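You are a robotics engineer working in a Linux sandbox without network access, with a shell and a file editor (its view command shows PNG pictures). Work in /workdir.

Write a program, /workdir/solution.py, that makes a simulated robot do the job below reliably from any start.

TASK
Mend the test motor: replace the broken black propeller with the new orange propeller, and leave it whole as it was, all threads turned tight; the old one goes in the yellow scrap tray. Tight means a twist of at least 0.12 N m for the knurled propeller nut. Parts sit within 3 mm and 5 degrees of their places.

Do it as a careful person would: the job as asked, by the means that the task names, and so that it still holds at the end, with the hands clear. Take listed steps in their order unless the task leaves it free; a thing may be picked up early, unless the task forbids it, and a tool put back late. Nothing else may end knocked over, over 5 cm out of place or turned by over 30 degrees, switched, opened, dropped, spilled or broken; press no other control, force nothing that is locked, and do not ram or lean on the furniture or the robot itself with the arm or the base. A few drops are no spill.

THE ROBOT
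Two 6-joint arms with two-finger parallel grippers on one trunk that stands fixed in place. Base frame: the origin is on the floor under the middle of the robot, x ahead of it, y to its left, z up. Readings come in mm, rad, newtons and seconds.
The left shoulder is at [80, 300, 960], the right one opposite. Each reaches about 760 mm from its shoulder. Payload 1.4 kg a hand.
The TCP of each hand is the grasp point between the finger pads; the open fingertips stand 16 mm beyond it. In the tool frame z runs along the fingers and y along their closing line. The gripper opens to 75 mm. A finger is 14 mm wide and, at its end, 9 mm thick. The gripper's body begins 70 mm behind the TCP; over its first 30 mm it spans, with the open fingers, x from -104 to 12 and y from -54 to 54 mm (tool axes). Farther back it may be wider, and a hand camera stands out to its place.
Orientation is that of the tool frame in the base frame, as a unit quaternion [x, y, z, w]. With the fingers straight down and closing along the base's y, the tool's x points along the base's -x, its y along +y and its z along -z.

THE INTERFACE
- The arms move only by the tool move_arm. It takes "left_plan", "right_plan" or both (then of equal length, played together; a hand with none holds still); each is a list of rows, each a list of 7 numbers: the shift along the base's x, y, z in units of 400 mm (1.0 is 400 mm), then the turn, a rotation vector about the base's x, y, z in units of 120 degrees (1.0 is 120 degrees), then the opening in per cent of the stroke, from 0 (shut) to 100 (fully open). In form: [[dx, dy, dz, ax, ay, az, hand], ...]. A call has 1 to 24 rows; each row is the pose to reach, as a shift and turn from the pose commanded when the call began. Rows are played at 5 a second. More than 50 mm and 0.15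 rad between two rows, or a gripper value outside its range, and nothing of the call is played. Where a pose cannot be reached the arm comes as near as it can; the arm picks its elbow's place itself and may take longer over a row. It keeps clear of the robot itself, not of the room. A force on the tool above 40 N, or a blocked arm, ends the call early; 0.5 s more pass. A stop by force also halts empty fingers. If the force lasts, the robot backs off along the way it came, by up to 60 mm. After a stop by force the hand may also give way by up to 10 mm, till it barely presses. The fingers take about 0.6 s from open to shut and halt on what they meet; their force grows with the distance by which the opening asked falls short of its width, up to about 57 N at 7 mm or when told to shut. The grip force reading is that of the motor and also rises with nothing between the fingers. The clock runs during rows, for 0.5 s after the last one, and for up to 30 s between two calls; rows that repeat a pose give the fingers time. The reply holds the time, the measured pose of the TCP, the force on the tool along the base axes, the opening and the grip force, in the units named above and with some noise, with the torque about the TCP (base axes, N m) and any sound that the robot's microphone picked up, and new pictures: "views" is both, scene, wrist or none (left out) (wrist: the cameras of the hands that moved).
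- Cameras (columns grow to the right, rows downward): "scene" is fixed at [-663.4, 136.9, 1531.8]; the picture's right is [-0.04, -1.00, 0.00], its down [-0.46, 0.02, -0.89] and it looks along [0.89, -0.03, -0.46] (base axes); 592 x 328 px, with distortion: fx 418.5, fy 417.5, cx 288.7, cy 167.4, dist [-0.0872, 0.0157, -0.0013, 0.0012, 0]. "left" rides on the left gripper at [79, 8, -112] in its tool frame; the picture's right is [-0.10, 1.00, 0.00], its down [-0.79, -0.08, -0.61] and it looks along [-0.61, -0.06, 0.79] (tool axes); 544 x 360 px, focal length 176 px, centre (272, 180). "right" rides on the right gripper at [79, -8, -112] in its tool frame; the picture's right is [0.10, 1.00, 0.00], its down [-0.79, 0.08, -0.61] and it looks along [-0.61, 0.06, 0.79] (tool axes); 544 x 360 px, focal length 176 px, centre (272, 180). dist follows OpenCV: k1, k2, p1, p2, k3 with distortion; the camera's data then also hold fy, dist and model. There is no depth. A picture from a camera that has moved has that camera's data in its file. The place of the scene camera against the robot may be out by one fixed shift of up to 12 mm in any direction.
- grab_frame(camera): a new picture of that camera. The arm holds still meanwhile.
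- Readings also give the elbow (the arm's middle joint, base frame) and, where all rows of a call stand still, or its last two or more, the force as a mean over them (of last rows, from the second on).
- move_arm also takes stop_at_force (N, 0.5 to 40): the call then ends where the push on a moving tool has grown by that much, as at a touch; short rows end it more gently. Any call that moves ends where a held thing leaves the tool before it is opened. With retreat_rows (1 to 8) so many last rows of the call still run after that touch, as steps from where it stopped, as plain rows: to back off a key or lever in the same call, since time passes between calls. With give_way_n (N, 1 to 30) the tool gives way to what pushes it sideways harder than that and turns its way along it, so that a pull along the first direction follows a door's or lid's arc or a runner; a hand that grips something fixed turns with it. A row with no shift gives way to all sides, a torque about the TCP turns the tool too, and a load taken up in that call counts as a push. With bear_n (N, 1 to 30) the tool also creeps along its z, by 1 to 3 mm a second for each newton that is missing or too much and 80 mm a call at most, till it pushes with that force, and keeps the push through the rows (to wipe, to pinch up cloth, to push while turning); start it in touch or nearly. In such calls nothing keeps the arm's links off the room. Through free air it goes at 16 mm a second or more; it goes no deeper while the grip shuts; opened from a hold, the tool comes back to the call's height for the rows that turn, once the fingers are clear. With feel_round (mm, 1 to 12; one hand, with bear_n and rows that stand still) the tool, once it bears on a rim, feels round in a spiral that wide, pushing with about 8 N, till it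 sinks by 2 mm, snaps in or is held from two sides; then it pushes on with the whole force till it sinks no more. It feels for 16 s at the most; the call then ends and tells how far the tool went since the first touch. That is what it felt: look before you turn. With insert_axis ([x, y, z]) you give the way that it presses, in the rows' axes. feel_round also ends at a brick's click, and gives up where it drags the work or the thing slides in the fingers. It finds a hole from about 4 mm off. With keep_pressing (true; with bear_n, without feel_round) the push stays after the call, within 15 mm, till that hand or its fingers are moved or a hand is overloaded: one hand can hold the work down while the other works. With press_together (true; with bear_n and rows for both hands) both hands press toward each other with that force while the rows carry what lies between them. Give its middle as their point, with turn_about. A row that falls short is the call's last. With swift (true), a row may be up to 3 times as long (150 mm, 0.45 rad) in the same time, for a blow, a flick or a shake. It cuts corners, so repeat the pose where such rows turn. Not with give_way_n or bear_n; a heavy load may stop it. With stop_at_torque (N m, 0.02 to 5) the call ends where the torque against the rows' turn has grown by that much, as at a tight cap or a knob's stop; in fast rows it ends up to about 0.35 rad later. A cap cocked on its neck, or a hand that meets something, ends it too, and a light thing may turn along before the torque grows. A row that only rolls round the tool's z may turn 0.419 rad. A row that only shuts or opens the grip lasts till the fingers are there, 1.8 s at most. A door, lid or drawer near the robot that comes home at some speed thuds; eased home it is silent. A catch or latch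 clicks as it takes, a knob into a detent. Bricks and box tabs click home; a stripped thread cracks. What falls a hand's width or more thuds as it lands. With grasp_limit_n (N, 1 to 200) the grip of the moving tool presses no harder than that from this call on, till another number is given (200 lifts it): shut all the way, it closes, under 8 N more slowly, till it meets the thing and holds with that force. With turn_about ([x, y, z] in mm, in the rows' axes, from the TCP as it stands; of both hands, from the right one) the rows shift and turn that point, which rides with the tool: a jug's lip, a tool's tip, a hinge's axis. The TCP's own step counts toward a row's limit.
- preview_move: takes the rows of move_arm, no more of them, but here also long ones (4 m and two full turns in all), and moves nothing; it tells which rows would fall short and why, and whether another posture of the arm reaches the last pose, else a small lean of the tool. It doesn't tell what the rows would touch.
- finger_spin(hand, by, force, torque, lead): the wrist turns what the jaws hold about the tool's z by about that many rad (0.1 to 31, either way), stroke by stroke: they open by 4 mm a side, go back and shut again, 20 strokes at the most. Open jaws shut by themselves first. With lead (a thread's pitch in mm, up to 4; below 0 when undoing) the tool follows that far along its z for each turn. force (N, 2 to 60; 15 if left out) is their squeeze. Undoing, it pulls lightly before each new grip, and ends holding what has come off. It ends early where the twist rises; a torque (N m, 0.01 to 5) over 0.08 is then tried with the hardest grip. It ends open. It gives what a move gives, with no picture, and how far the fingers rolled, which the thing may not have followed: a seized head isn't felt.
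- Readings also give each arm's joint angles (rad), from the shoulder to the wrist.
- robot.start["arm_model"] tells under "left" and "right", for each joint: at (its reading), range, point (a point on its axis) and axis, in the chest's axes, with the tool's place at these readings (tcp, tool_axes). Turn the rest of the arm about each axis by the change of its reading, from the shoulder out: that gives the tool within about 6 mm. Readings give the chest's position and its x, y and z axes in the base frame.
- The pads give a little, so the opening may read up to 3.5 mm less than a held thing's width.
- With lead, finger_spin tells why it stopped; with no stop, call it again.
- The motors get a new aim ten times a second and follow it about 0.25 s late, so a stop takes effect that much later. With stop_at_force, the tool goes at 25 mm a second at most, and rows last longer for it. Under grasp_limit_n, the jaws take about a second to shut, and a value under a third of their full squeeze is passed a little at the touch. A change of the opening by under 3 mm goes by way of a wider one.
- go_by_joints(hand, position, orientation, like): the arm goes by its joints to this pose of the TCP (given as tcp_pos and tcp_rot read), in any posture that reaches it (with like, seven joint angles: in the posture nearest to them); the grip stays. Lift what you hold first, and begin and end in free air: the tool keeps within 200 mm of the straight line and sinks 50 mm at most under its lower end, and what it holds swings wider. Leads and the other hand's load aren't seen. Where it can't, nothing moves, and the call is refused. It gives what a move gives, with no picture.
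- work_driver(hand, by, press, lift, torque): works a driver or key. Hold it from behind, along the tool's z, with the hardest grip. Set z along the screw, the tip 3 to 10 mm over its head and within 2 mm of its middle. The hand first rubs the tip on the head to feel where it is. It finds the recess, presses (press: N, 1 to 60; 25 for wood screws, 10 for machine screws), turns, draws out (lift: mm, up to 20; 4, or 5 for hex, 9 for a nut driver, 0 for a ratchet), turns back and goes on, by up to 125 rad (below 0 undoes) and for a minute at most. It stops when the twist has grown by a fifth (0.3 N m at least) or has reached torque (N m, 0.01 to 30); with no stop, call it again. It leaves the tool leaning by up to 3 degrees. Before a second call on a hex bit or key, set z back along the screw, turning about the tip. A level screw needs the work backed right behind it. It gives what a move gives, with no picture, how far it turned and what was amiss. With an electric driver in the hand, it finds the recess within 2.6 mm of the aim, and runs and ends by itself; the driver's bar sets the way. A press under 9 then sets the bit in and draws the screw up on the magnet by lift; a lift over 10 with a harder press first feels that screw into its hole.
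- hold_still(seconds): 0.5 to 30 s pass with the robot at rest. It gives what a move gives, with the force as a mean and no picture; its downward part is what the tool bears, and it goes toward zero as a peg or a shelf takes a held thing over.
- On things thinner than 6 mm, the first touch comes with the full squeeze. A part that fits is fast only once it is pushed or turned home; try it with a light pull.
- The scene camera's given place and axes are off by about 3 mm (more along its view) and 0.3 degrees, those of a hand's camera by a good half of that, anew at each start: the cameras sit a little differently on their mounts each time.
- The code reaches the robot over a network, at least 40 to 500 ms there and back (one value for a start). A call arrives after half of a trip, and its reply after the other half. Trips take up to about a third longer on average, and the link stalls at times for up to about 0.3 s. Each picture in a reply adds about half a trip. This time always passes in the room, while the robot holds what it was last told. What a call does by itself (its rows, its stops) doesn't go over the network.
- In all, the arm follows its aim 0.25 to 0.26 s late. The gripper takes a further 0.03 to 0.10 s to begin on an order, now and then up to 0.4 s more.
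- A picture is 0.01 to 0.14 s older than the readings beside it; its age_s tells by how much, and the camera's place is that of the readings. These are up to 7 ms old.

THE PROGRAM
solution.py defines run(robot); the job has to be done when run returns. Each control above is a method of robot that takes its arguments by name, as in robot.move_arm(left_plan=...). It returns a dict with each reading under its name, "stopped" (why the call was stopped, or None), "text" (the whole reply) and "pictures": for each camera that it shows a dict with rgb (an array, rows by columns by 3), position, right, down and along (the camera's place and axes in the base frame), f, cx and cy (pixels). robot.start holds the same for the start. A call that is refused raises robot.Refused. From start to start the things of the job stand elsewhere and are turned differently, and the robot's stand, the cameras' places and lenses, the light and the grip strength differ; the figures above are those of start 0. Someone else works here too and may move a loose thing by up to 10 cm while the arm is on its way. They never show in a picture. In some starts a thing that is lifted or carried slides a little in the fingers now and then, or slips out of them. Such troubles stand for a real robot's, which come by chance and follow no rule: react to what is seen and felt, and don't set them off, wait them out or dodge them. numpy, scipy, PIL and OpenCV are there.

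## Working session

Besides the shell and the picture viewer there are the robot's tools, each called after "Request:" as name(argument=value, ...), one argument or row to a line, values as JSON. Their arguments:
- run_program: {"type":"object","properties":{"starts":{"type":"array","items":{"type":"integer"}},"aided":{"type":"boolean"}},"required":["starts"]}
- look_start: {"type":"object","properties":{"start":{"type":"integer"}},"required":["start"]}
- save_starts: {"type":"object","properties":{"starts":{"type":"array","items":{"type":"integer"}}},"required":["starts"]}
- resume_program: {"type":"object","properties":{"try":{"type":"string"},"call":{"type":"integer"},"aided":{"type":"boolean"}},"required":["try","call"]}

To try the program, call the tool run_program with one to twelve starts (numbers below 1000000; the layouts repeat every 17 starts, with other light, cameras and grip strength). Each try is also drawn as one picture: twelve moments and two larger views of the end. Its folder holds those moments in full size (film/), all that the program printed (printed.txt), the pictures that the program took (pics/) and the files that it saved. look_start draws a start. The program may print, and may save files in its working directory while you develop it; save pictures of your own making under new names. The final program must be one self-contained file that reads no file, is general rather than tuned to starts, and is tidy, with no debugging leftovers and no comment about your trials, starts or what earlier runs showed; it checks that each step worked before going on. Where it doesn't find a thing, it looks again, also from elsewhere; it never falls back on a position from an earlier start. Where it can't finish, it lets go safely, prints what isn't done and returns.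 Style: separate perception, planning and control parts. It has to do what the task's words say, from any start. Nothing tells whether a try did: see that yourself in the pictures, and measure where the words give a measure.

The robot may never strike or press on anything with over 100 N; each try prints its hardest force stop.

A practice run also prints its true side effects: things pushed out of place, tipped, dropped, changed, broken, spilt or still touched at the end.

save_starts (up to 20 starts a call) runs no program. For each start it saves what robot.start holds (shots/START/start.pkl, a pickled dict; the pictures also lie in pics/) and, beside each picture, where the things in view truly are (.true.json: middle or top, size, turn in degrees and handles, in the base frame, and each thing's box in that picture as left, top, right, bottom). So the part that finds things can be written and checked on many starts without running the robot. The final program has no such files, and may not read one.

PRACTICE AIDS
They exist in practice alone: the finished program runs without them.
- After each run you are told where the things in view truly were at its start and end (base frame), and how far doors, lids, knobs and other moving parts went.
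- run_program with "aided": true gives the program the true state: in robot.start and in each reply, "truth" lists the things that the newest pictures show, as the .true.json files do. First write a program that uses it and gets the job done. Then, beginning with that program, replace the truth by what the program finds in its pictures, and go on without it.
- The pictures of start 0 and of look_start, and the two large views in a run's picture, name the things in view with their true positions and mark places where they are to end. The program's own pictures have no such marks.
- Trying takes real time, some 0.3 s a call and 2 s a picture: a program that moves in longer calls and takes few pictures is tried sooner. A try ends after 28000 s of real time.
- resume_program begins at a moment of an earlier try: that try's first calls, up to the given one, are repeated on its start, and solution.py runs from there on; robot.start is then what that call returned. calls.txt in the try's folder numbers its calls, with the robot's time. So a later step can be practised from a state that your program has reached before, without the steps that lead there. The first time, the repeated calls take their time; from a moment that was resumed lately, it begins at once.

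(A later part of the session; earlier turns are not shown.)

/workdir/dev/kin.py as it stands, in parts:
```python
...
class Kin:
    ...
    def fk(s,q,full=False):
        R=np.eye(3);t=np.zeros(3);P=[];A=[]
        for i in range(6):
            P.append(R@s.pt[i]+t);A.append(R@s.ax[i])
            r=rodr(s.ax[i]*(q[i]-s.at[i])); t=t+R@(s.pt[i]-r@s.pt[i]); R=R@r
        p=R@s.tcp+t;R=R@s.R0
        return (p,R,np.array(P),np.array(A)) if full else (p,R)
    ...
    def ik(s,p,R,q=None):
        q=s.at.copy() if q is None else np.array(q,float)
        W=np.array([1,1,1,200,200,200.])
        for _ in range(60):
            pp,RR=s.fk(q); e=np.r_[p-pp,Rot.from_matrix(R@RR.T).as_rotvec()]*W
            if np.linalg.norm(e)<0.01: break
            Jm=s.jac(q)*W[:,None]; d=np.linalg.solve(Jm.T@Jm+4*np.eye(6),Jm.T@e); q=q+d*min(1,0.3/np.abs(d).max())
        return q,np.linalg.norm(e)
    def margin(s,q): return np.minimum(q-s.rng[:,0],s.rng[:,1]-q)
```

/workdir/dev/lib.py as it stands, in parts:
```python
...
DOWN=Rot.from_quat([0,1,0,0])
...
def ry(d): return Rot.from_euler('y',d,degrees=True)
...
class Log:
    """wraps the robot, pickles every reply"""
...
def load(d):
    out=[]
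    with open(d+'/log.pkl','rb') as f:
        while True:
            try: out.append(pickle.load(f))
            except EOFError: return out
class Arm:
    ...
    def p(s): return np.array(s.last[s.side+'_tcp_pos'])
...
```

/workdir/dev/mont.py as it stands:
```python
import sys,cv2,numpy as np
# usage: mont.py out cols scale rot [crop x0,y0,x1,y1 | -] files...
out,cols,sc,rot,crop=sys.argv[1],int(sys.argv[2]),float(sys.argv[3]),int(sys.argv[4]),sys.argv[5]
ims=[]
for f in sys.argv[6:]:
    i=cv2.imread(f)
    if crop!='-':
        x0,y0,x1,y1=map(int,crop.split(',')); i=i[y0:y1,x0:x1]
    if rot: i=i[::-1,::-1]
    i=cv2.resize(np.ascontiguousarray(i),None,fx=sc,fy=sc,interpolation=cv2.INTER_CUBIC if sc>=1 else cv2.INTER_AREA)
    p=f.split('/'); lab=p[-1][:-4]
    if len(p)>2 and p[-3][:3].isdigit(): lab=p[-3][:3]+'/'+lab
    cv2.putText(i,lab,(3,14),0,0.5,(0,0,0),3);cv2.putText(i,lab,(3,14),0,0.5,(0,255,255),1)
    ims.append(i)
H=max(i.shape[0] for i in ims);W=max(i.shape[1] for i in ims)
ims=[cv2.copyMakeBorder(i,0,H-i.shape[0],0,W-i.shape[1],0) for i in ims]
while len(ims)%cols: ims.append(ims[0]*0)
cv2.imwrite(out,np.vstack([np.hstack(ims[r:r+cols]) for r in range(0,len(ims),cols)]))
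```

View /workdir/dev/m.png

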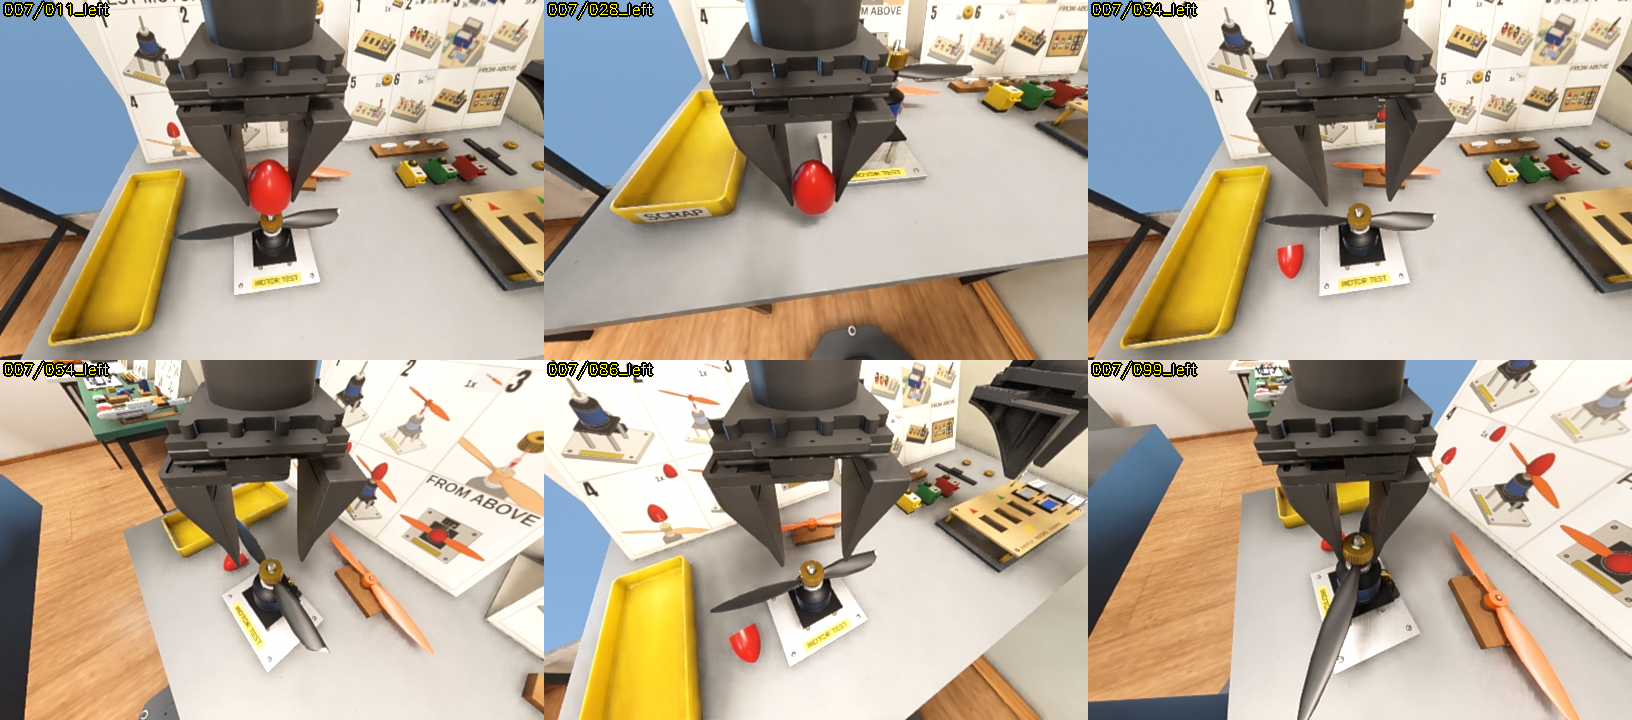

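```bash
cd /workdir/dev; python3 - <<'E'
import pickle,numpy as np
rec=pickle.load(open('../runs/005_start8/rec.pkl','rb'))
C=np.array([r[0] for r in rec])*1000;Q=np.array([r[1] for r in rec])*1000
f=lambda v:' '.join('%4.0f'%x for x in v)
for i in range(1,len(C)): print('%2d'%i,f(C[i]-C[i-1]),'|',f(Q[i]-Q[i-1]),'|',f(C[i]-Q[i]))
E
```

```text
 1    6    6    6   12   12   12 |    3    7   -3   14   12    0 |    4    8    0    4    5    2
 2    6    6    6   12   12   12 |    5    8    0   13   12   12 |    5    6    6    3    5    2
 3    6    6    6   12   12   12 |    7    2    2    7   12   11 |    4   10   10    8    5    3
 4    6    6    6   12   12   12 |    7    4    8   10   11   10 |    3   12    8   10    6    5
 5    6    6    6   12   12   12 |    6    7    7   14   14   12 |    3   11    7    8    4    5
 6    6    6    6   12   12   12 |    3    7    4   12   10   11 |    6   10    9    8    6    6
 7    6    6    6   12   12   12 |    9   10    3   16   12    7 |    3    6   12    4    6   11
 8    6    6    6   12   12   12 |    5   -2   14    5   13   14 |    4   14    4   11    5    9
 9   -6   -6   -6  -12  -12  -12 |   -2    4    0    0   -4    2 |   -0    4   -2   -1   -3   -5
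10   -6   -6   -6  -12  -12  -12 |   -3    0   -3   -5  -10  -11 |   -3   -2   -5   -8   -5   -6
11   -6   -6   -6  -12  -12  -12 |   -4    0   -7   -9   -7  -10 |   -5   -8   -4  -11  -10   -8
12   -6   -6   -6  -12  -12  -12 |   -8   -2   -4  -19  -14  -13 |   -3  -12   -6   -4   -8   -7
13   -6   -6   -6  -12  -12  -12 |   -4   -4   -3   -9  -11   -8 |   -5  -14   -9   -7   -9  -11
14   -6   -6   -6  -12  -12  -12 |   -7   -1  -11   -8  -14  -16 |   -4  -19   -4  -11   -7   -7
15   -6   -6   -6  -12  -12  -12 |   -3   -5   -3  -14   -9   -7 |   -7  -20   -7   -9  -10  -12
16   -6   -6   -6  -12  -12  -12 |   -7  -11   -2  -14  -12  -11 |   -6  -15  -11   -7  -10  -13
17   -6   -6   -6  -12  -12  -12 |   -7   -9   -5  -16  -12  -15 |   -5  -12  -12   -3  -10  -10
18   -6   -6   -6  -12  -12  -12 |   -9   -5   -7   -9  -16  -12 |   -2  -13  -11   -6   -6  -10
19   -6   -6   -6  -12  -12  -12 |   -4   -3   -9  -10   -7  -13 |   -4  -16   -8   -8  -11   -9
20   -6   -6   -6  -12  -12  -12 |   -5   -6   -5  -12  -12   -8 |   -5  -16   -9   -8  -11  -13
21   -6   -6   -6  -12  -12  -12 |   -7   -7   -7  -11  -12  -11 |   -4  -15   -8   -9  -11  -14
22   -6   -6   -6  -12  -12  -12 |   -7   -3   -7  -12  -14  -17 |   -3  -18   -7   -9   -9   -9
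23   -6   -6   -6  -12  -12  -12 |   -7  -11   -4  -16  -14  -13 |   -2  -13   -9   -5   -7   -8
24   -6   -6   -6  -12  -12  -12 |   -3   -3  -12   -7   -9  -10 |   -5  -16   -3  -10  -10  -10
25    6    6    6   12   12   12 |    3    0    2    0    4    2 |   -2  -10    1    2   -2    0
26    6    6    6   12   12   12 |    0    0    0    9    3    5 |    4   -4    7    5    7    7
27    6    6    6   12   12   12 |    7    0    7    7   19   19 |    3    2    6   10   -0    0
28    6    6    6   12   12   12 |    5    0    2   21    9    7 |    4    8   10    1    3    5
29    6    6    6   12   12   12 |    9    5    3    9   14   12 |    1    9   13    4    1    5
30    6    6    6   12   12   12 |    4    5    7   13    5    7 |    3   10   12    3    8   10
31    6    6    6   12   12   12 |    5    4   12    7   16   13 |    4   12    6    8    4    9
32    6    6    6   12   12   12 |    9    5    7   13   14   14 |    1   13    5    7    2    7
33   10   15    6  -39   27   27 |    7   14    7  -30   23   27 |    4   13    4   -2    6    7
34  -26   -4    1   48  -26    6 |  -20    2    0   42  -16    9 |   -3    7    5    4   -4    4
35   -6  -13  -15    9    0  -50 |   -5    0   -1    7   -2  -40 |   -4   -6  -10    6   -2   -6
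36   -1   -2    9  -26   38   78 |   -2   -2    0  -14   33   65 |   -3   -6   -1   -7    3    7
37  -58  -29   -3   -4  -32  -47 |  -57  -17    1   -9  -20  -34 |   -4  -18   -5   -2  -10   -7
38  145   14   -4   74   13   27 |  139   -6   -7   70    1   16 |    2    2   -2    2    2    4
39  -79  -10   10  -58  -56  -81 |  -73    2    2  -51  -45  -68 |   -4  -10    6   -5   -9   -9
40   13   13   -5   -0   38   11 |    7    0    0    0   28    5 |    2    3    1   -5    1   -3
41   20   33    8  -27   21    0 |   23   26   -2  -26   21    0 |   -1   10   11   -7    1   -3
42    9  -35   11   24  -59   11 |    7  -10   14    9  -47    4 |    1  -16    8    8  -12    5
43  -25   24  -34  -33   43   -9 |  -16    3  -22  -12   28    0 |   -8    6   -5  -12    4   -5
44    5    9  -12   41   31   10 |    0    7  -11   24   33    3 |   -2    7   -6    4    2    2
45  -31   -0   34   19  -47  -71 |  -31   -1   16   19  -39  -61 |   -3    8   13    5   -7   -8
46   21  -22    9  -21  -39   17 |   14    0   14  -10  -33    9 |    4  -13    8   -6  -12    1
47   30   20  -25   -6   62  100 |   31    0   -4   -7   47   94 |    3    7  -13   -5    3    6
48   -0   -8   10   -8   18 -163 |    0    0   -1   -7   16 -146 |    3   -1   -3   -6    5  -11
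49  -30   -4  -24   18  -51  187 |  -26    0  -16    9  -42  169 |   -2   -5  -11    3   -4    7
50    0   11   48    2   -7 -143 |    3    0   30    0   -3 -124 |   -4    7    7    4   -7  -12
51   56  -14  -34   -7   21  142 |   49   -2   -9   -6   10  129 |    3   -5  -18    3    3    1
52  -52    2   -0   10  -25  -11 |  -45    2  -18   11  -16   -2 |   -3   -5   -1    2   -6   -8
53   45  -28  -32    4  107 -100 |   37  -14  -26    7   95  -97 |    4  -19   -6   -1    6  -11
54  -83   38   29  -34  -87   92 |  -76    7   14  -28  -74   75 |   -3   12    9   -6   -7    6
55   25   -6   12  -10    1  -89 |   21   -2    9   -5    0  -70 |    1    9   12  -12   -6  -13
56   12  -25  -16   69    8   54 |   11   -5    3   45    2   35 |    3  -12   -8   12    0    6
57   15   13   16  -31   10  -66 |   16    0    0  -12    7  -51 |    2    1    8   -7    3   -9
58   10   -3  -15  -40  -20  167 |   10    0    0  -35   -9  152 |    2   -2   -7  -11   -8    6
59  -60   14  -19   27   39 -112 |  -52    1  -21   16   28  -92 |   -7   11   -5   -0    3  -14
60   16    1   51   20   32   27 |    8    2   34   17   33   13 |    2   10   12    3    2   -0
61    1   -6  -14  -17  -60   -2 |    0    0    1   -9  -50    0 |    3    3   -3   -5   -8   -2
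62  -32   17   -9  -38   20   69 |  -22    9   -1  -36   10   60 |   -8   12  -11   -7    2    6
63   50  -15   10   35  -19  -79 |   40   -2    0   22  -10  -63 |    3   -1   -1    6   -7  -10
64    0    0    0    0    0    0 |    2    0    0    0    0    0 |    1   -1   -1    6   -7  -10
```

```bash
cd /workdir/dev; python3 - <<'E'
import pickle,numpy as np
from lib import *
s=pickle.load(open('../shots/4/start.pkl','rb'));K=Kin(s,'left')
for z in(760,800,860,900,940,980,1020,1060):
    out=[]
    for r in(220,260,300,340,380,420,460,500,540,580,620,660):
        for lean in range(0,70,3):
            q,e=K.ik(np.array([60+r,300,z]),(ry(-lean)*DOWN).as_matrix())
            if e<0.5 and K.margin(q).min()>0.04: break
        out.append(lean)
    print(z,' '.join('%3d'%x for x in out))
q,e=K.ik(np.array([360,300,1000]),(ry(-10)*DOWN).as_matrix());print(q,K.fk(q,True)[2])
E
```

```text
760   0   0   0   0   0   0   0   3  12  21  33  42
800   0   0   0   0   0   0   0   6  15  24  33  42
860   0   0   0   0   0   0   0   9  18  27  36  45
900   0   0   0   0   0   0   3  12  21  30  39  48
940   0   0   0   0   0   3   9  15  24  33  42  51
980   0   0   0   0   3   6  12  21  30  36  45  54
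1020   0   0   3   6   9  15  18  27  33  42  51  57
1060  12  12  12  12  15  21  24  33  39  48  54  63
[-1.19126565e-04  1.14717492e-01  1.60872333e+00  1.24350130e+00
  1.57078185e+00 -9.21787151e-05] [[  60.1         300.          919.1       ]
 [  80.10023489  300.02458367  960.        ]
 [ 110.31708683  299.95396755 1222.25710071]
 [ 361.6071869   299.96418668 1244.28743213]
 [ 413.39094304  300.01307816 1178.28038546]
 [ 380.54510347  299.99151706 1136.63761468]]
```

```bash
mkdir -p /workdir/src; cd /workdir/src; cat > a_geometry.py <<'E'
"""Mend the test motor: swap its broken black propeller for the orange one.

Lengths are in mm and angles in rad. Once the motor stand has been found, all
places are given in its frame: the origin lies on the table under the shaft,
x points away from the label and z up.
"""
from collections import namedtuple
from functools import cached_property

import cv2
import numpy as np
from scipy.spatial.transform import Rotation

# =============================================================================
# Geometry
# =============================================================================

UP = np.array([0.0, 0.0, 1.0])
FINGERS_DOWN = np.diag([-1.0, 1.0, -1.0])


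def norm(vectors):
    return np.linalg.norm(vectors, axis=-1)


def unit(vector):
    return np.asarray(vector, float) / max(norm(vector), 1e-9)


def turn(vector):
    """Rotation matrix of a rotation vector."""
    return cv2.Rodrigues(np.asarray(vector, float))[0]


def rotvec(matrix):
    return Rotation.from_matrix(matrix).as_rotvec()


def pose(place=(0, 0, 0), axes=np.eye(3)):
    frame = np.eye(4)
    frame[:3, :3], frame[:3, 3] = axes, place
    return frame


def level(place, yaw=0.0):
    """Pose of an upright thing."""
    return pose(place, turn(UP * yaw))


def inverse(frame):
    return pose(-frame[:3, :3].T @ frame[:3, 3], frame[:3, :3].T)


def carry(frame, points):
    return np.asarray(points, float) @ frame[:3, :3].T + frame[:3, 3]


def raised(frame, height):
    return pose(UP * height) @ frame


def nudge(step):
    """Pose of a six-vector: a shift and a rotation vector."""
    return pose(step[:3], turn(step[3:]))


def twist(frame):
    return np.r_[frame[:3, 3], rotvec(frame[:3, :3])]


def between(start, end, share):
    swing = rotvec(end[:3, :3] @ start[:3, :3].T)
    return pose(start[:3, 3] + share * (end - start)[:3, 3], turn(share * swing) @ start[:3, :3])


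def heading(vector):
    return np.arctan2(vector[1], vector[0])


def wrap(angle, period=2 * np.pi):
    return (angle + period / 2) % period - period / 2


def tilt(frame):
    """Angle between a frame's z and the vertical."""
    return np.arccos(np.clip(frame[2, 2], -1, 1))


def spread(*sigmas):
    return np.diag(np.square(sigmas, dtype=float))


def box(x0, x1, y0, y1, z0, z1):
    return np.array([(x, y, z) for x in (x0, x1) for y in (y0, y1) for z in (z0, z1)], float)


def lathe(*profile, count=40):
    """Points of a solid of revolution about z, from (radius, height) pairs."""
    angles = np.arange(count) * 2 * np.pi / count
    return np.concatenate([np.c_[r * np.cos(angles), r * np.sin(angles), np.full(count, z)]
                           for r, z in profile])


class Chain:
    """Kinematics of one arm, in the base frame."""

    JOINTS = [0, 1, 3, 4, 5, 6]
    WEIGHTS = np.array([1, 1, 1, 200, 200, 200.0])

    def __init__(self, start, side):
        model, chest = start["arm_model"][side], np.array(start["chest position"])
        self.home = np.array(model["at"])[self.JOINTS]
        self.limits = np.array(model["range"])[self.JOINTS]
        self.points = np.array(model["point"])[self.JOINTS] + chest
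        self.axes = np.array([unit(model["axis"][joint]) for joint in self.JOINTS])
        self.tool = pose(model["tcp"] + chest, turn(rotvec(np.transpose(model["tool_axes"]))))

    def motion(self, joints):
        """The tool's pose and its Jacobian."""
        rotation, shift, points, axes = np.eye(3), np.zeros(3), [], []
        for point, axis, angle in zip(self.points, self.axes, joints - self.home):
            points.append(rotation @ point + shift)
            axes.append(rotation @ axis)
            rotation = rotation @ turn(axis * angle)
            shift = points[-1] - rotation @ point
        tool = pose(shift, rotation) @ self.tool
        return tool, np.c_[np.cross(axes, tool[:3, 3] - points), axes].T

    def pose(self, joints):
        return self.motion(joints)[0]

    def solve(self, goal, joints):
        """The joint angles near `joints` that reach a pose, or None."""
        for _ in range(30):
            tool, jacobian = self.motion(joints)
            miss = np.r_[(goal - tool)[:3, 3], rotvec(goal[:3, :3] @ tool[:3, :3].T)] * self.WEIGHTS
            if norm(miss) < 0.02:
                return joints
            jacobian = jacobian * self.WEIGHTS[:, None]
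            step = np.linalg.solve(jacobian.T @ jacobian + 4 * np.eye(6), jacobian.T @ miss)
            joints = joints + step * min(1, 0.4 / np.abs(step).max())
        return None

    def margin(self, joints):
        """How far the joints are from their limits."""
        return min((joints - self.limits[:, 0]).min(), (self.limits[:, 1] - joints).min())
E
cd /workdir; cat > solution.py <<'E'
import sys; sys.path.insert(0,'/workdir/dev'); sys.path.insert(0,'/workdir/src')
from lib import Log
from a_geometry import *
def run(robot):
    robot=Log(robot); plans={}
    for side,sg in(('left',1),('right',-1)):
        ch=Chain(robot.start,side); a=ch.pose(ch.home); yaw=-sg*np.radians(25)
        g=pose(np.r_[ch.points[0][:2],990]+280*np.array([np.cos(yaw),np.sin(yaw),0]),turn(UP*yaw)@FINGERS_DOWN)
        m=raised(a,60)
        path=[between(a,m,s) for s in(.33,.67,1)]+[between(m,g,s/6) for s in range(1,7)]+[g]
        plans[side+'_plan']=[[float(x) for x in np.r_[(p-a)[:3,3]/400,rotvec(p[:3,:3]@a[:3,:3].T)/(2*np.pi/3),100]] for p in path]
    r=robot.move_arm(views='wrist',**plans)
E
```

```text
(no output)
```

Request:
run_program(
  starts=[0,1,2,6,9,11,12,14,15,16],
  aided=true,
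)

```text
start 0: the program ran to its end; ended at 3 s after 1 calls; force stops 0; side effects: none; picture: runs/010_start0/film.png
truly, at the start (base frame, mm): orange propeller middle [584.0, 179.0, 771.0], turned -38.0 degrees; red nose cone middle [396.0, 170.0, 871.0], turned -45.0 degrees; broken black propeller middle [389.0, 176.0, 843.0], turned -45.0 degrees; yellow scrap tray middle [283.0, 354.0, 755.0], turned -45.0 degrees; propeller leaflet middle [584.0, 440.0, 873.0], turned -48.0 degrees; propeller holder middle [584.0, 179.0, 759.0], turned -38.0 degrees; plywood deck middle [668.0, -138.0, 781.0], turned -45.0 degrees; blue radio battery middle [767.0, -286.0, 752.0], turned -40.0 degrees; yellow servo middle [668.0, 46.0, 763.0], turned -48.0 degrees; white servo horn middle [732.0, 103.0, 757.0], turned -45.0 degrees
truly, at the end (base frame, mm): orange propeller middle [584.0, 179.0, 771.0], turned -38.0 degrees; red nose cone middle [396.0, 170.0, 871.0], turned -45.0 degrees; broken black propeller middle [389.0, 176.0, 843.0], turned -45.0 degrees; scrap tray top [283.0, 354.0, 744.0], turned -45.0 degrees; yellow scrap tray middle [283.0, 354.0, 755.0], turned -45.0 degrees; propeller holder middle [584.0, 179.0, 759.0], turned -38.0 degrees; propeller leaflet middle [584.0, 440.0, 873.0], turned -48.0 degrees; plywood deck middle [668.0, -138.0, 781.0], turned -45.0 degrees; yellow servo middle [668.0, 46.0, 763.0], turned -48.0 degrees

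start 1: the program ran to its end; ended at 3 s after 1 calls; force stops 0; side effects: none; picture: runs/010_start1/film.png
truly, at the start (base frame, mm): orange propeller middle [588.0, -147.0, 771.0], turned -104.0 degrees; red nose cone middle [450.0, -60.0, 871.0], turned -90.0 degrees; broken black propeller middle [450.0, -50.0, 843.0], turned -90.0 degrees; scrap tray top [500.0, 150.0, 744.0], turned -90.0 degrees; yellow servo middle [555.0, -340.0, 763.0], turned -93.0 degrees; plywood deck middle [425.0, -470.0, 781.0], turned -90.0 degrees; green servo middle [555.0, -400.0, 763.0], turned -88.0 degrees; yellow scrap tray middle [500.0, 150.0, 755.0], turned -90.0 degrees; red servo middle [555.0, -460.0, 763.0], turned -86.0 degrees; white servo horn middle [640.0, -345.0, 757.0], turned -90.0 degrees; propeller holder middle [588.0, -147.0, 759.0], turned -104.0 degrees; horn holder middle [640.0, -400.0, 748.0], turned -90.0 degrees; black clamp strap middle [595.0, -560.0, 747.0], turned -87.0 degrees; blue radio battery middle [390.0, -645.0, 752.0], turned -85.0 degrees; grey receiver middle [460.0, -645.0, 752.0], turned -94.0 degrees; radio deck leaflet middle [784.0, -470.0, 873.0], turned -90.0 degrees
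truly, at the end (base frame, mm): orange propeller middle [588.0, -147.0, 771.0], turned -104.0 degrees; red nose cone middle [450.0, -60.0, 871.0], turned -90.0 degrees; broken black propeller middle [450.0, -50.0, 843.0], turned -90.0 degrees; scrap tray top [500.0, 150.0, 744.0], turned -90.0 degrees; yellow scrap tray middle [500.0, 150.0, 755.0], turned -90.0 degrees; propeller holder middle [588.0, -147.0, 759.0], turned -104.0 degrees; yellow servo middle [555.0, -340.0, 763.0], turned -93.0 degrees; plywood deck middle [425.0, -470.0, 781.0], turned -90.0 degrees; green servo middle [555.0, -400.0, 763.0], turned -88.0 degrees; white servo horn middle [640.0, -345.0, 757.0], turned -90.0 degrees; red servo middle [555.0, -460.0, 763.0], turned -86.0 degrees

start 2: the program ran to its end; ended at 3 s after 1 calls; force stops 0; side effects: none; picture: runs/010_start2/film.png
truly, at the start (base frame, mm): orange propeller middle [563.0, -184.0, 771.0], turned -86.0 degrees; red nose cone middle [450.0, -160.0, 871.0], turned -90.0 degrees; broken black propeller middle [450.0, -150.0, 843.0], turned -90.0 degrees; scrap tray top [500.0, 50.0, 744.0], turned -90.0 degrees; propeller holder middle [563.0, -184.0, 759.0], turned -86.0 degrees; green servo middle [555.0, -500.0, 763.0], turned -88.0 degrees; plywood deck middle [425.0, -570.0, 781.0], turned -90.0 degrees; yellow scrap tray middle [500.0, 50.0, 755.0], turned -90.0 degrees; white servo horn middle [640.0, -445.0, 757.0], turned -90.0 degrees; red servo middle [555.0, -560.0, 763.0], turned -86.0 degrees; white servo horn middle [640.0, -500.0, 757.0], turned -90.0 degrees; horn holder middle [640.0, -500.0, 748.0], turned -90.0 degrees; white servo horn middle [640.0, -555.0,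 757.0], turned -90.0 degrees; propeller leaflet middle [760.0, -86.0, 873.0], turned -89.0 degrees; black clamp strap middle [595.0, -660.0, 747.0], turned -87.0 degrees
truly, at the end (base frame, mm): orange propeller middle [563.0, -184.0, 771.0], turned -86.0 degrees; red nose cone middle [450.0, -160.0, 871.0], turned -90.0 degrees; broken black propeller middle [450.0, -150.0, 843.0], turned -90.0 degrees; scrap tray top [500.0, 50.0, 744.0], turned -90.0 degrees; yellow scrap tray middle [500.0, 50.0, 755.0], turned -90.0 degrees; propeller holder middle [563.0, -184.0, 759.0], turned -86.0 degrees; yellow servo middle [555.0, -440.0, 763.0], turned -93.0 degrees

start 6: the program ran to its end; ended at 3 s after 1 calls; force stops 0; side effects: none; picture: runs/010_start6/film.png
truly, at the start (base frame, mm): orange propeller middle [465.0, 208.0, 771.0], turned -78.0 degrees; red nose cone middle [361.0, 205.0, 871.0], turned -45.0 degrees; broken black propeller middle [354.0, 212.0, 843.0], turned -45.0 degrees; scrap tray top [247.0, 389.0, 744.0], turned -45.0 degrees; propeller holder middle [465.0, 208.0, 759.0], turned -78.0 degrees; propeller leaflet middle [535.0, 461.0, 873.0], turned -45.0 degrees; yellow scrap tray middle [247.0, 389.0, 755.0], turned -45.0 degrees; plywood deck middle [633.0, -103.0, 781.0], turned -45.0 degrees; yellow servo middle [633.0, 81.0, 763.0], turned -48.0 degrees; white servo horn middle [696.0, 138.0, 757.0], turned -45.0 degrees; blue radio battery middle [732.0, -251.0, 752.0], turned -40.0 degrees; green servo middle [675.0, 39.0, 763.0], turned -43.0 degrees; white servo horn middle [735.0, 99.0, 757.0], turned -45.0 degrees; horn holder middle [735.0, 99.0, 748.0], turned -45.0 degrees; grey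 receiver middle [781.0, -202.0, 752.0], turned -49.0 degrees
truly, at the end (base frame, mm): orange propeller middle [465.0, 208.0, 771.0], turned -78.0 degrees; red nose cone middle [361.0, 205.0, 871.0], turned -45.0 degrees; broken black propeller middle [354.0, 212.0, 843.0], turned -45.0 degrees; scrap tray top [247.0, 389.0, 744.0], turned -45.0 degrees; propeller holder middle [465.0, 208.0, 759.0], turned -78.0 degrees; yellow scrap tray middle [247.0, 389.0, 755.0], turned -45.0 degrees; propeller leaflet middle [535.0, 461.0, 873.0], turned -45.0 degrees; plywood deck middle [633.0, -103.0, 781.0], turned -45.0 degrees; yellow servo middle [633.0, 81.0, 763.0], turned -48.0 degrees; white servo horn middle [696.0, 138.0, 757.0], turned -45.0 degrees; green servo middle [675.0, 39.0, 763.0], turned -43.0 degrees

start 9: the program ran to its end; ended at 3 s after 1 calls; force stops 0; side effects: none; picture: runs/010_start9/film.png
truly, at the start (base frame, mm): orange propeller middle [553.0, -89.0, 771.0], turned -112.0 degrees; red nose cone middle [400.0, 40.0, 871.0], turned -90.0 degrees; broken black propeller middle [400.0, 50.0, 843.0], turned -90.0 degrees; scrap tray top [450.0, 250.0, 744.0], turned -90.0 degrees; plywood deck middle [375.0, -370.0, 781.0], turned -90.0 degrees; yellow scrap tray middle [450.0, 250.0, 755.0], turned -90.0 degrees; green servo middle [505.0, -300.0, 763.0], turned -88.0 degrees; yellow servo middle [505.0, -240.0, 763.0], turned -93.0 degrees; red servo middle [505.0, -360.0, 763.0], turned -86.0 degrees; white servo horn middle [590.0, -300.0, 757.0], turned -90.0 degrees; white servo horn middle [590.0, -245.0, 757.0], turned -90.0 degrees; white servo horn middle [590.0, -355.0, 757.0], turned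 -90.0 degrees; horn holder middle [590.0, -300.0, 748.0], turned -90.0 degrees; black clamp strap middle [545.0, -460.0, 747.0], turned -87.0 degrees; grey receiver middle [410.0, -545.0, 752.0], turned -94.0 degrees; blue radio battery middle [340.0, -545.0, 752.0], turned -85.0 degrees
truly, at the end (base frame, mm): orange propeller middle [553.0, -89.0, 771.0], turned -112.0 degrees; red nose cone middle [400.0, 40.0, 871.0], turned -90.0 degrees; broken black propeller middle [400.0, 50.0, 843.0], turned -90.0 degrees; scrap tray top [450.0, 250.0, 744.0], turned -90.0 degrees; yellow scrap tray middle [450.0, 250.0, 755.0], turned -90.0 degrees; yellow servo middle [505.0, -240.0, 763.0], turned -93.0 degrees; plywood deck middle [375.0, -370.0, 781.0], turned -90.0 degrees; green servo middle [505.0, -300.0, 763.0], turned -88.0 degrees; red servo middle [505.0, -360.0, 763.0], turned -86.0 degrees; propeller holder middle [553.0, -89.0, 759.0], turned -112.0 degrees; white servo horn middle [590.0, -300.0, 757.0], turned -90.0 degrees; horn holder middle [590.0, -300.0, 748.0], turned -90.0 degrees; white servo horn middle [590.0, -355.0, 757.0], turned -90.0 degrees; blue radio battery middle [340.0, -545.0, 752.0], turned -85.0 degrees; black clamp strap middle [545.0, -460.0, 747.0], turned -87.0 degrees; grey receiver middle [410.0, -545.0, 752.0], turned -94.0 degrees

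start 11: the program ran to its end; ended at 3 s after 1 calls; force stops 0; side effects: none; picture: runs/010_start11/film.png
truly, at the start (base frame, mm): orange propeller middle [609.0, -56.0, 771.0], turned -107.0 degrees; red nose cone middle [450.0, -60.0, 871.0], turned -90.0 degrees; broken black propeller middle [450.0, -50.0, 843.0], turned -90.0 degrees; scrap tray top [500.0, 150.0, 744.0], turned -90.0 degrees; yellow servo middle [555.0, -340.0, 763.0], turned -93.0 degrees; plywood deck middle [425.0, -470.0, 781.0], turned -90.0 degrees; green servo middle [555.0, -400.0, 763.0], turned -88.0 degrees; yellow scrap tray middle [500.0, 150.0, 755.0], turned -90.0 degrees; red servo middle [555.0, -460.0, 763.0], turned -86.0 degrees; white servo horn middle [640.0, -345.0, 757.0], turned -90.0 degrees; white servo horn middle [640.0, -400.0, 757.0], turned -90.0 degrees; horn holder middle [640.0, -400.0, 748.0], turned -90.0 degrees; white servo horn middle [640.0, -455.0, 757.0], turned -90.0 degrees; black clamp strap middle [595.0, -560.0, 747.0], turned -87.0 degrees; propeller holder middle [609.0, -56.0, 759.0], turned -107.0 degrees; blue radio battery middle [390.0, -645.0, 752.0], turned -85.0 degrees
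truly, at the end (base frame, mm): orange propeller middle [609.0, -56.0, 771.0], turned -107.0 degrees; red nose cone middle [450.0, -60.0, 871.0], turned -90.0 degrees; broken black propeller middle [450.0, -50.0, 843.0], turned -90.0 degrees; scrap tray top [500.0, 150.0, 744.0], turned -90.0 degrees; yellow scrap tray middle [500.0, 150.0, 755.0], turned -90.0 degrees; yellow servo middle [555.0, -340.0, 763.0], turned -93.0 degrees; plywood deck middle [425.0, -470.0, 781.0], turned -90.0 degrees; green servo middle [555.0, -400.0, 763.0], turned -88.0 degrees; propeller holder middle [609.0, -56.0, 759.0], turned -107.0 degrees; white servo horn middle [640.0, -345.0, 757.0], turned -90.0 degrees; red servo middle [555.0, -460.0, 763.0], turned -86.0 degrees

start 12: the program ran to its end; ended at 3 s after 1 calls; force stops 0; side effects: none; picture: runs/010_start12/film.png
truly, at the start (base frame, mm): orange propeller middle [491.0, 88.0, 771.0], turned -19.0 degrees; red nose cone middle [361.0, 134.0, 871.0], turned -45.0 degrees; broken black propeller middle [354.0, 141.0, 843.0], turned -45.0 degrees; scrap tray top [247.0, 318.0, 744.0], turned -45.0 degrees; propeller leaflet middle [536.0, 402.0, 873.0], turned -43.0 degrees; yellow scrap tray middle [247.0, 318.0, 755.0], turned -45.0 degrees; propeller holder middle [491.0, 88.0, 759.0], turned -19.0 degrees; plywood deck middle [633.0, -173.0, 781.0], turned -45.0 degrees; blue radio battery middle [732.0, -322.0, 752.0], turned -40.0 degrees; yellow servo middle [633.0, 11.0, 763.0], turned -48.0 degrees; white servo horn middle [696.0, 67.0, 757.0], turned -45.0 degrees; grey receiver middle [781.0, -272.0, 752.0], turned -49.0 degrees; green servo middle [675.0, -32.0, 763.0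], turned -43.0 degrees; red servo middle [718.0, -74.0, 763.0], turned -41.0 degrees
truly, at the end (base frame, mm): orange propeller middle [491.0, 88.0, 771.0], turned -19.0 degrees; red nose cone middle [361.0, 134.0, 871.0], turned -45.0 degrees; broken black propeller middle [354.0, 141.0, 843.0], turned -45.0 degrees; scrap tray top [247.0, 318.0, 744.0], turned -45.0 degrees; yellow scrap tray middle [247.0, 318.0, 755.0], turned -45.0 degrees; propeller holder middle [491.0, 88.0, 759.0], turned -19.0 degrees; propeller leaflet middle [536.0, 402.0, 873.0], turned -43.0 degrees; plywood deck middle [633.0, -173.0, 781.0], turned -45.0 degrees; yellow servo middle [633.0, 11.0, 763.0], turned -48.0 degrees

start 14: the program ran to its end; ended at 3 s after 1 calls; force stops 0; side effects: none; picture: runs/010_start14/film.png
truly, at the start (base frame, mm): orange propeller middle [634.0, -79.0, 771.0], turned -85.0 degrees; red nose cone middle [450.0, -60.0, 871.0], turned -90.0 degrees; broken black propeller middle [450.0, -50.0, 843.0], turned -90.0 degrees; scrap tray top [500.0, 150.0, 744.0], turned -90.0 degrees; yellow servo middle [555.0, -340.0, 763.0], turned -93.0 degrees; plywood deck middle [425.0, -470.0, 781.0], turned -90.0 degrees; green servo middle [555.0, -400.0, 763.0], turned -88.0 degrees; yellow scrap tray middle [500.0, 150.0, 755.0], turned -90.0 degrees; red servo middle [555.0, -460.0, 763.0], turned -86.0 degrees; white servo horn middle [640.0, -345.0, 757.0], turned -90.0 degrees; horn holder middle [640.0, -400.0, 748.0], turned -90.0 degrees; black clamp strap middle [595.0, -560.0, 747.0], turned -87.0 degrees; propeller holder middle [634.0, -79.0, 759.0], turned -85.0 degrees; blue radio battery middle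 [390.0, -645.0, 752.0], turned -85.0 degrees; grey receiver middle [460.0, -645.0, 752.0], turned -94.0 degrees; radio deck leaflet middle [784.0, -470.0, 873.0], turned -90.0 degrees
truly, at the end (base frame, mm): orange propeller middle [634.0, -79.0, 771.0], turned -85.0 degrees; red nose cone middle [450.0, -60.0, 871.0], turned -90.0 degrees; broken black propeller middle [450.0, -50.0, 843.0], turned -90.0 degrees; scrap tray top [500.0, 150.0, 744.0], turned -90.0 degrees; yellow scrap tray middle [500.0, 150.0, 755.0], turned -90.0 degrees; yellow servo middle [555.0, -340.0, 763.0], turned -93.0 degrees; plywood deck middle [425.0, -470.0, 781.0], turned -90.0 degrees; green servo middle [555.0, -400.0, 763.0], turned -88.0 degrees; propeller holder middle [634.0, -79.0, 759.0], turned -85.0 degrees; white servo horn middle [640.0, -345.0, 757.0], turned -90.0 degrees; red servo middle [555.0, -460.0, 763.0], turned -86.0 degrees

start 15: the program ran to its end; ended at 3 s after 1 calls; force stops 0; side effects: none; picture: runs/010_start15/film.png
truly, at the start (base frame, mm): orange propeller middle [439.0, -284.0, 771.0], turned -93.0 degrees; red nose cone middle [400.0, -160.0, 871.0], turned -90.0 degrees; broken black propeller middle [400.0, -150.0, 843.0], turned -90.0 degrees; scrap tray top [450.0, 50.0, 744.0], turned -90.0 degrees; propeller holder middle [439.0, -284.0, 759.0], turned -93.0 degrees; yellow servo middle [505.0, -440.0, 763.0], turned -93.0 degrees; green servo middle [505.0, -500.0, 763.0], turned -88.0 degrees; yellow scrap tray middle [450.0, 50.0, 755.0], turned -90.0 degrees; plywood deck middle [375.0, -570.0, 781.0], turned -90.0 degrees; red servo middle [505.0, -560.0, 763.0], turned -86.0 degrees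; horn holder middle [590.0, -500.0, 748.0], turned -90.0 degrees; white servo horn middle [590.0, -555.0, 757.0], turned -90.0 degrees; propeller leaflet middle [707.0, -92.0, 873.0], turned -90.0 degrees; black clamp strap middle [545.0, -660.0, 747.0], turned -87.0 degrees; radio deck leaflet middle [734.0, -570.0, 873.0], turned -90.0 degrees
truly, at the end (base frame, mm): orange propeller middle [439.0, -284.0, 771.0], turned -93.0 degrees; red nose cone middle [400.0, -160.0, 871.0], turned -90.0 degrees; broken black propeller middle [400.0, -150.0, 843.0], turned -90.0 degrees; scrap tray top [450.0, 50.0, 744.0], turned -90.0 degrees; propeller holder middle [439.0, -284.0, 759.0], turned -93.0 degrees; yellow scrap tray middle [450.0, 50.0, 755.0], turned -90.0 degrees; yellow servo middle [505.0, -440.0, 763.0], turned -93.0 degrees; green servo middle [505.0, -500.0, 763.0], turned -88.0 degrees; propeller leaflet middle [707.0, -92.0, 873.0], turned -90.0 degrees; white servo horn middle [590.0, -445.0, 757.0], turned -90.0 degrees; plywood deck middle [375.0, -570.0, 781.0], turned -90.0 degrees

start 16: the program ran to its end; ended at 3 s after 1 calls; force stops 0; side effects: none; picture: runs/010_start16/film.png
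truly, at the start (base frame, mm): orange propeller middle [544.0, -213.0, 771.0], turned -105.0 degrees; red nose cone middle [450.0, -160.0, 871.0], turned -90.0 degrees; broken black propeller middle [450.0, -150.0, 843.0], turned -90.0 degrees; scrap tray top [500.0, 50.0, 744.0], turned -90.0 degrees; propeller holder middle [544.0, -213.0, 759.0], turned -105.0 degrees; green servo middle [555.0, -500.0, 763.0], turned -88.0 degrees; plywood deck middle [425.0, -570.0, 781.0], turned -90.0 degrees; yellow scrap tray middle [500.0, 50.0, 755.0], turned -90.0 degrees; red servo middle [555.0, -560.0, 763.0], turned -86.0 degrees; horn holder middle [640.0, -500.0, 748.0], turned -90.0 degrees; white servo horn middle [640.0, -555.0, 757.0], turned -90.0 degrees; black clamp strap middle [595.0, -660.0, 747.0], turned -87.0 degrees; propeller leaflet middle [772.0, -85.0, 873.0], turned -92.0 degrees
truly, at the end (base frame, mm): orange propeller middle [544.0, -213.0, 771.0], turned -105.0 degrees; red nose cone middle [450.0, -160.0, 871.0], turned -90.0 degrees; broken black propeller middle [450.0, -150.0, 843.0], turned -90.0 degrees; scrap tray top [500.0, 50.0, 744.0], turned -90.0 degrees; yellow scrap tray middle [500.0, 50.0, 755.0], turned -90.0 degrees; propeller holder middle [544.0, -213.0, 759.0], turned -105.0 degrees; yellow servo middle [555.0, -440.0, 763.0], turned -93.0 degrees
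```

```bash
cd /workdir; python3 dev/mont.py dev/m.png 3 1 1 - runs/010_start{0,6,9}/pics/001_left.png runs/010_start{9,14,15}/pics/001_right.png runs/010_start{12,2}/pics/001_left.png runs/010_start2/pics/001_right.png
```

```text
(no output)
```

View /workdir/dev/m.png

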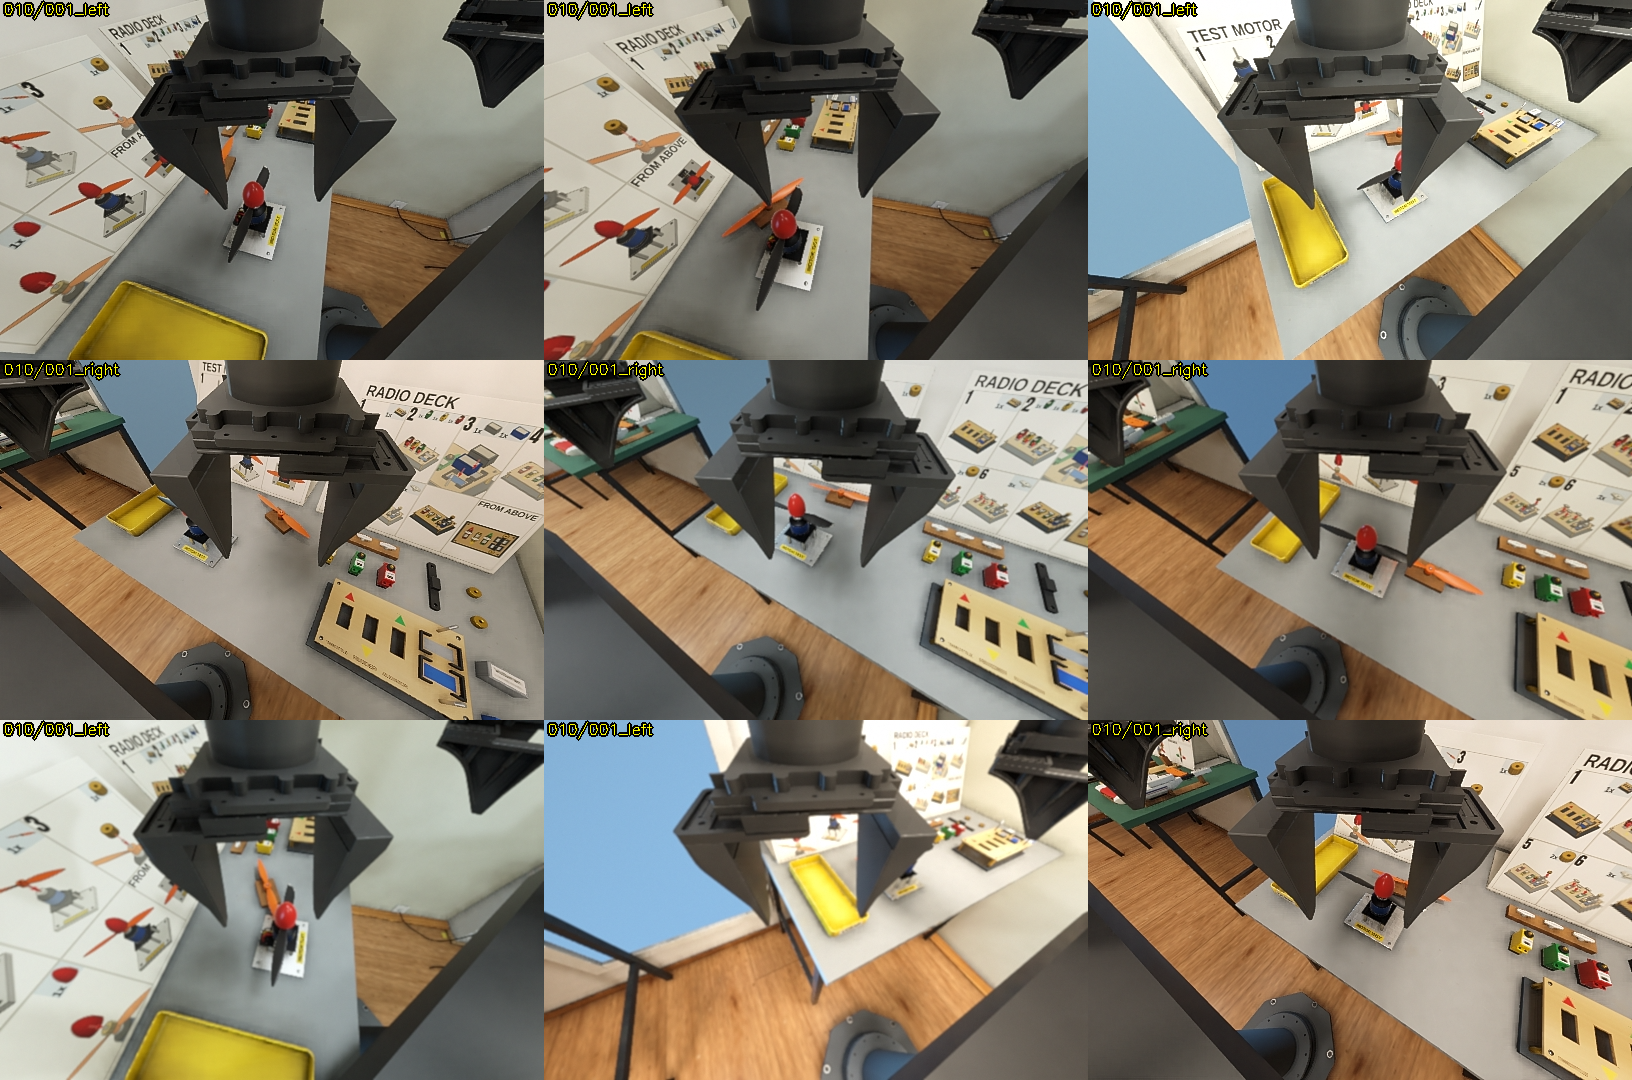

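```bash
cd /workdir; python3 dev/mont.py dev/m.png 4 2.5 1 190,90,370,230 runs/010_start12/pics/00{0,1}_left.png runs/010_start2/pics/00{0,1}_left.png runs/010_start14/pics/00{0,1}_right.png runs/010_start9/pics/00{0,1}_left.png; python3 - <<'E'
import pickle,cv2,numpy as np
for n in range(34):
    s=pickle.load(open(f'/workdir/shots/{n}/start.pkl','rb'));o=[]
    for c in('left','right'):
        g=s['pictures'][c]['rgb'].astype(np.float32).mean(2)
        G=lambda g:np.hypot(cv2.Sobel(g,5,1,0),cv2.Sobel(g,5,0,1))
        a=G(g);b=G(cv2.GaussianBlur(g,(0,0),1.5));m=b>np.percentile(b,99);r=np.median(a[m]/b[m]);o.append('%.1f/%3d'%(1.5/np.sqrt(r*r-1),np.percentile(g,80)))
    print(n,*o,end=' | ')
E
```

```text
0 0.8/173 1.1/176 | 1 0.9/183 0.9/206 | 2 1.3/189 0.8/171 | 3 1.1/205 1.2/194 | 4 1.0/209 0.9/244 | 5 1.0/212 0.9/192 | 6 0.9/176 1.2/187 | 7 0.9/159 0.9/173 | 8 0.8/132 0.8/175 | 9 0.8/207 0.8/201 | 10 0.9/211 1.2/172 | 11 0.8/194 1.0/155 | 12 1.2/181 0.8/202 | 13 1.0/215 0.9/219 | 14 0.8/180 1.0/192 | 15 1.1/161 1.0/160 | 16 1.1/185 1.0/169 | 17 1.0/180 1.0/154 | 18 1.2/177 0.7/190 | 19 0.8/188 1.0/162 | 20 0.9/170 0.7/167 | 21 0.8/227 0.9/189 | 22 1.0/179 1.0/228 | 23 1.0/192 0.9/187 | 24 1.0/179 1.3/182 | 25 0.8/176 0.9/207 | 26 1.0/181 1.3/176 | 27 1.0/186 1.1/178 | 28 0.8/181 1.1/213 | 29 1.0/178 1.0/182 | 30 1.2/195 0.8/178 | 31 1.3/196 1.1/194 | 32 1.1/189 0.9/207 | 33 0.8/178 1.4/174 | 
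```

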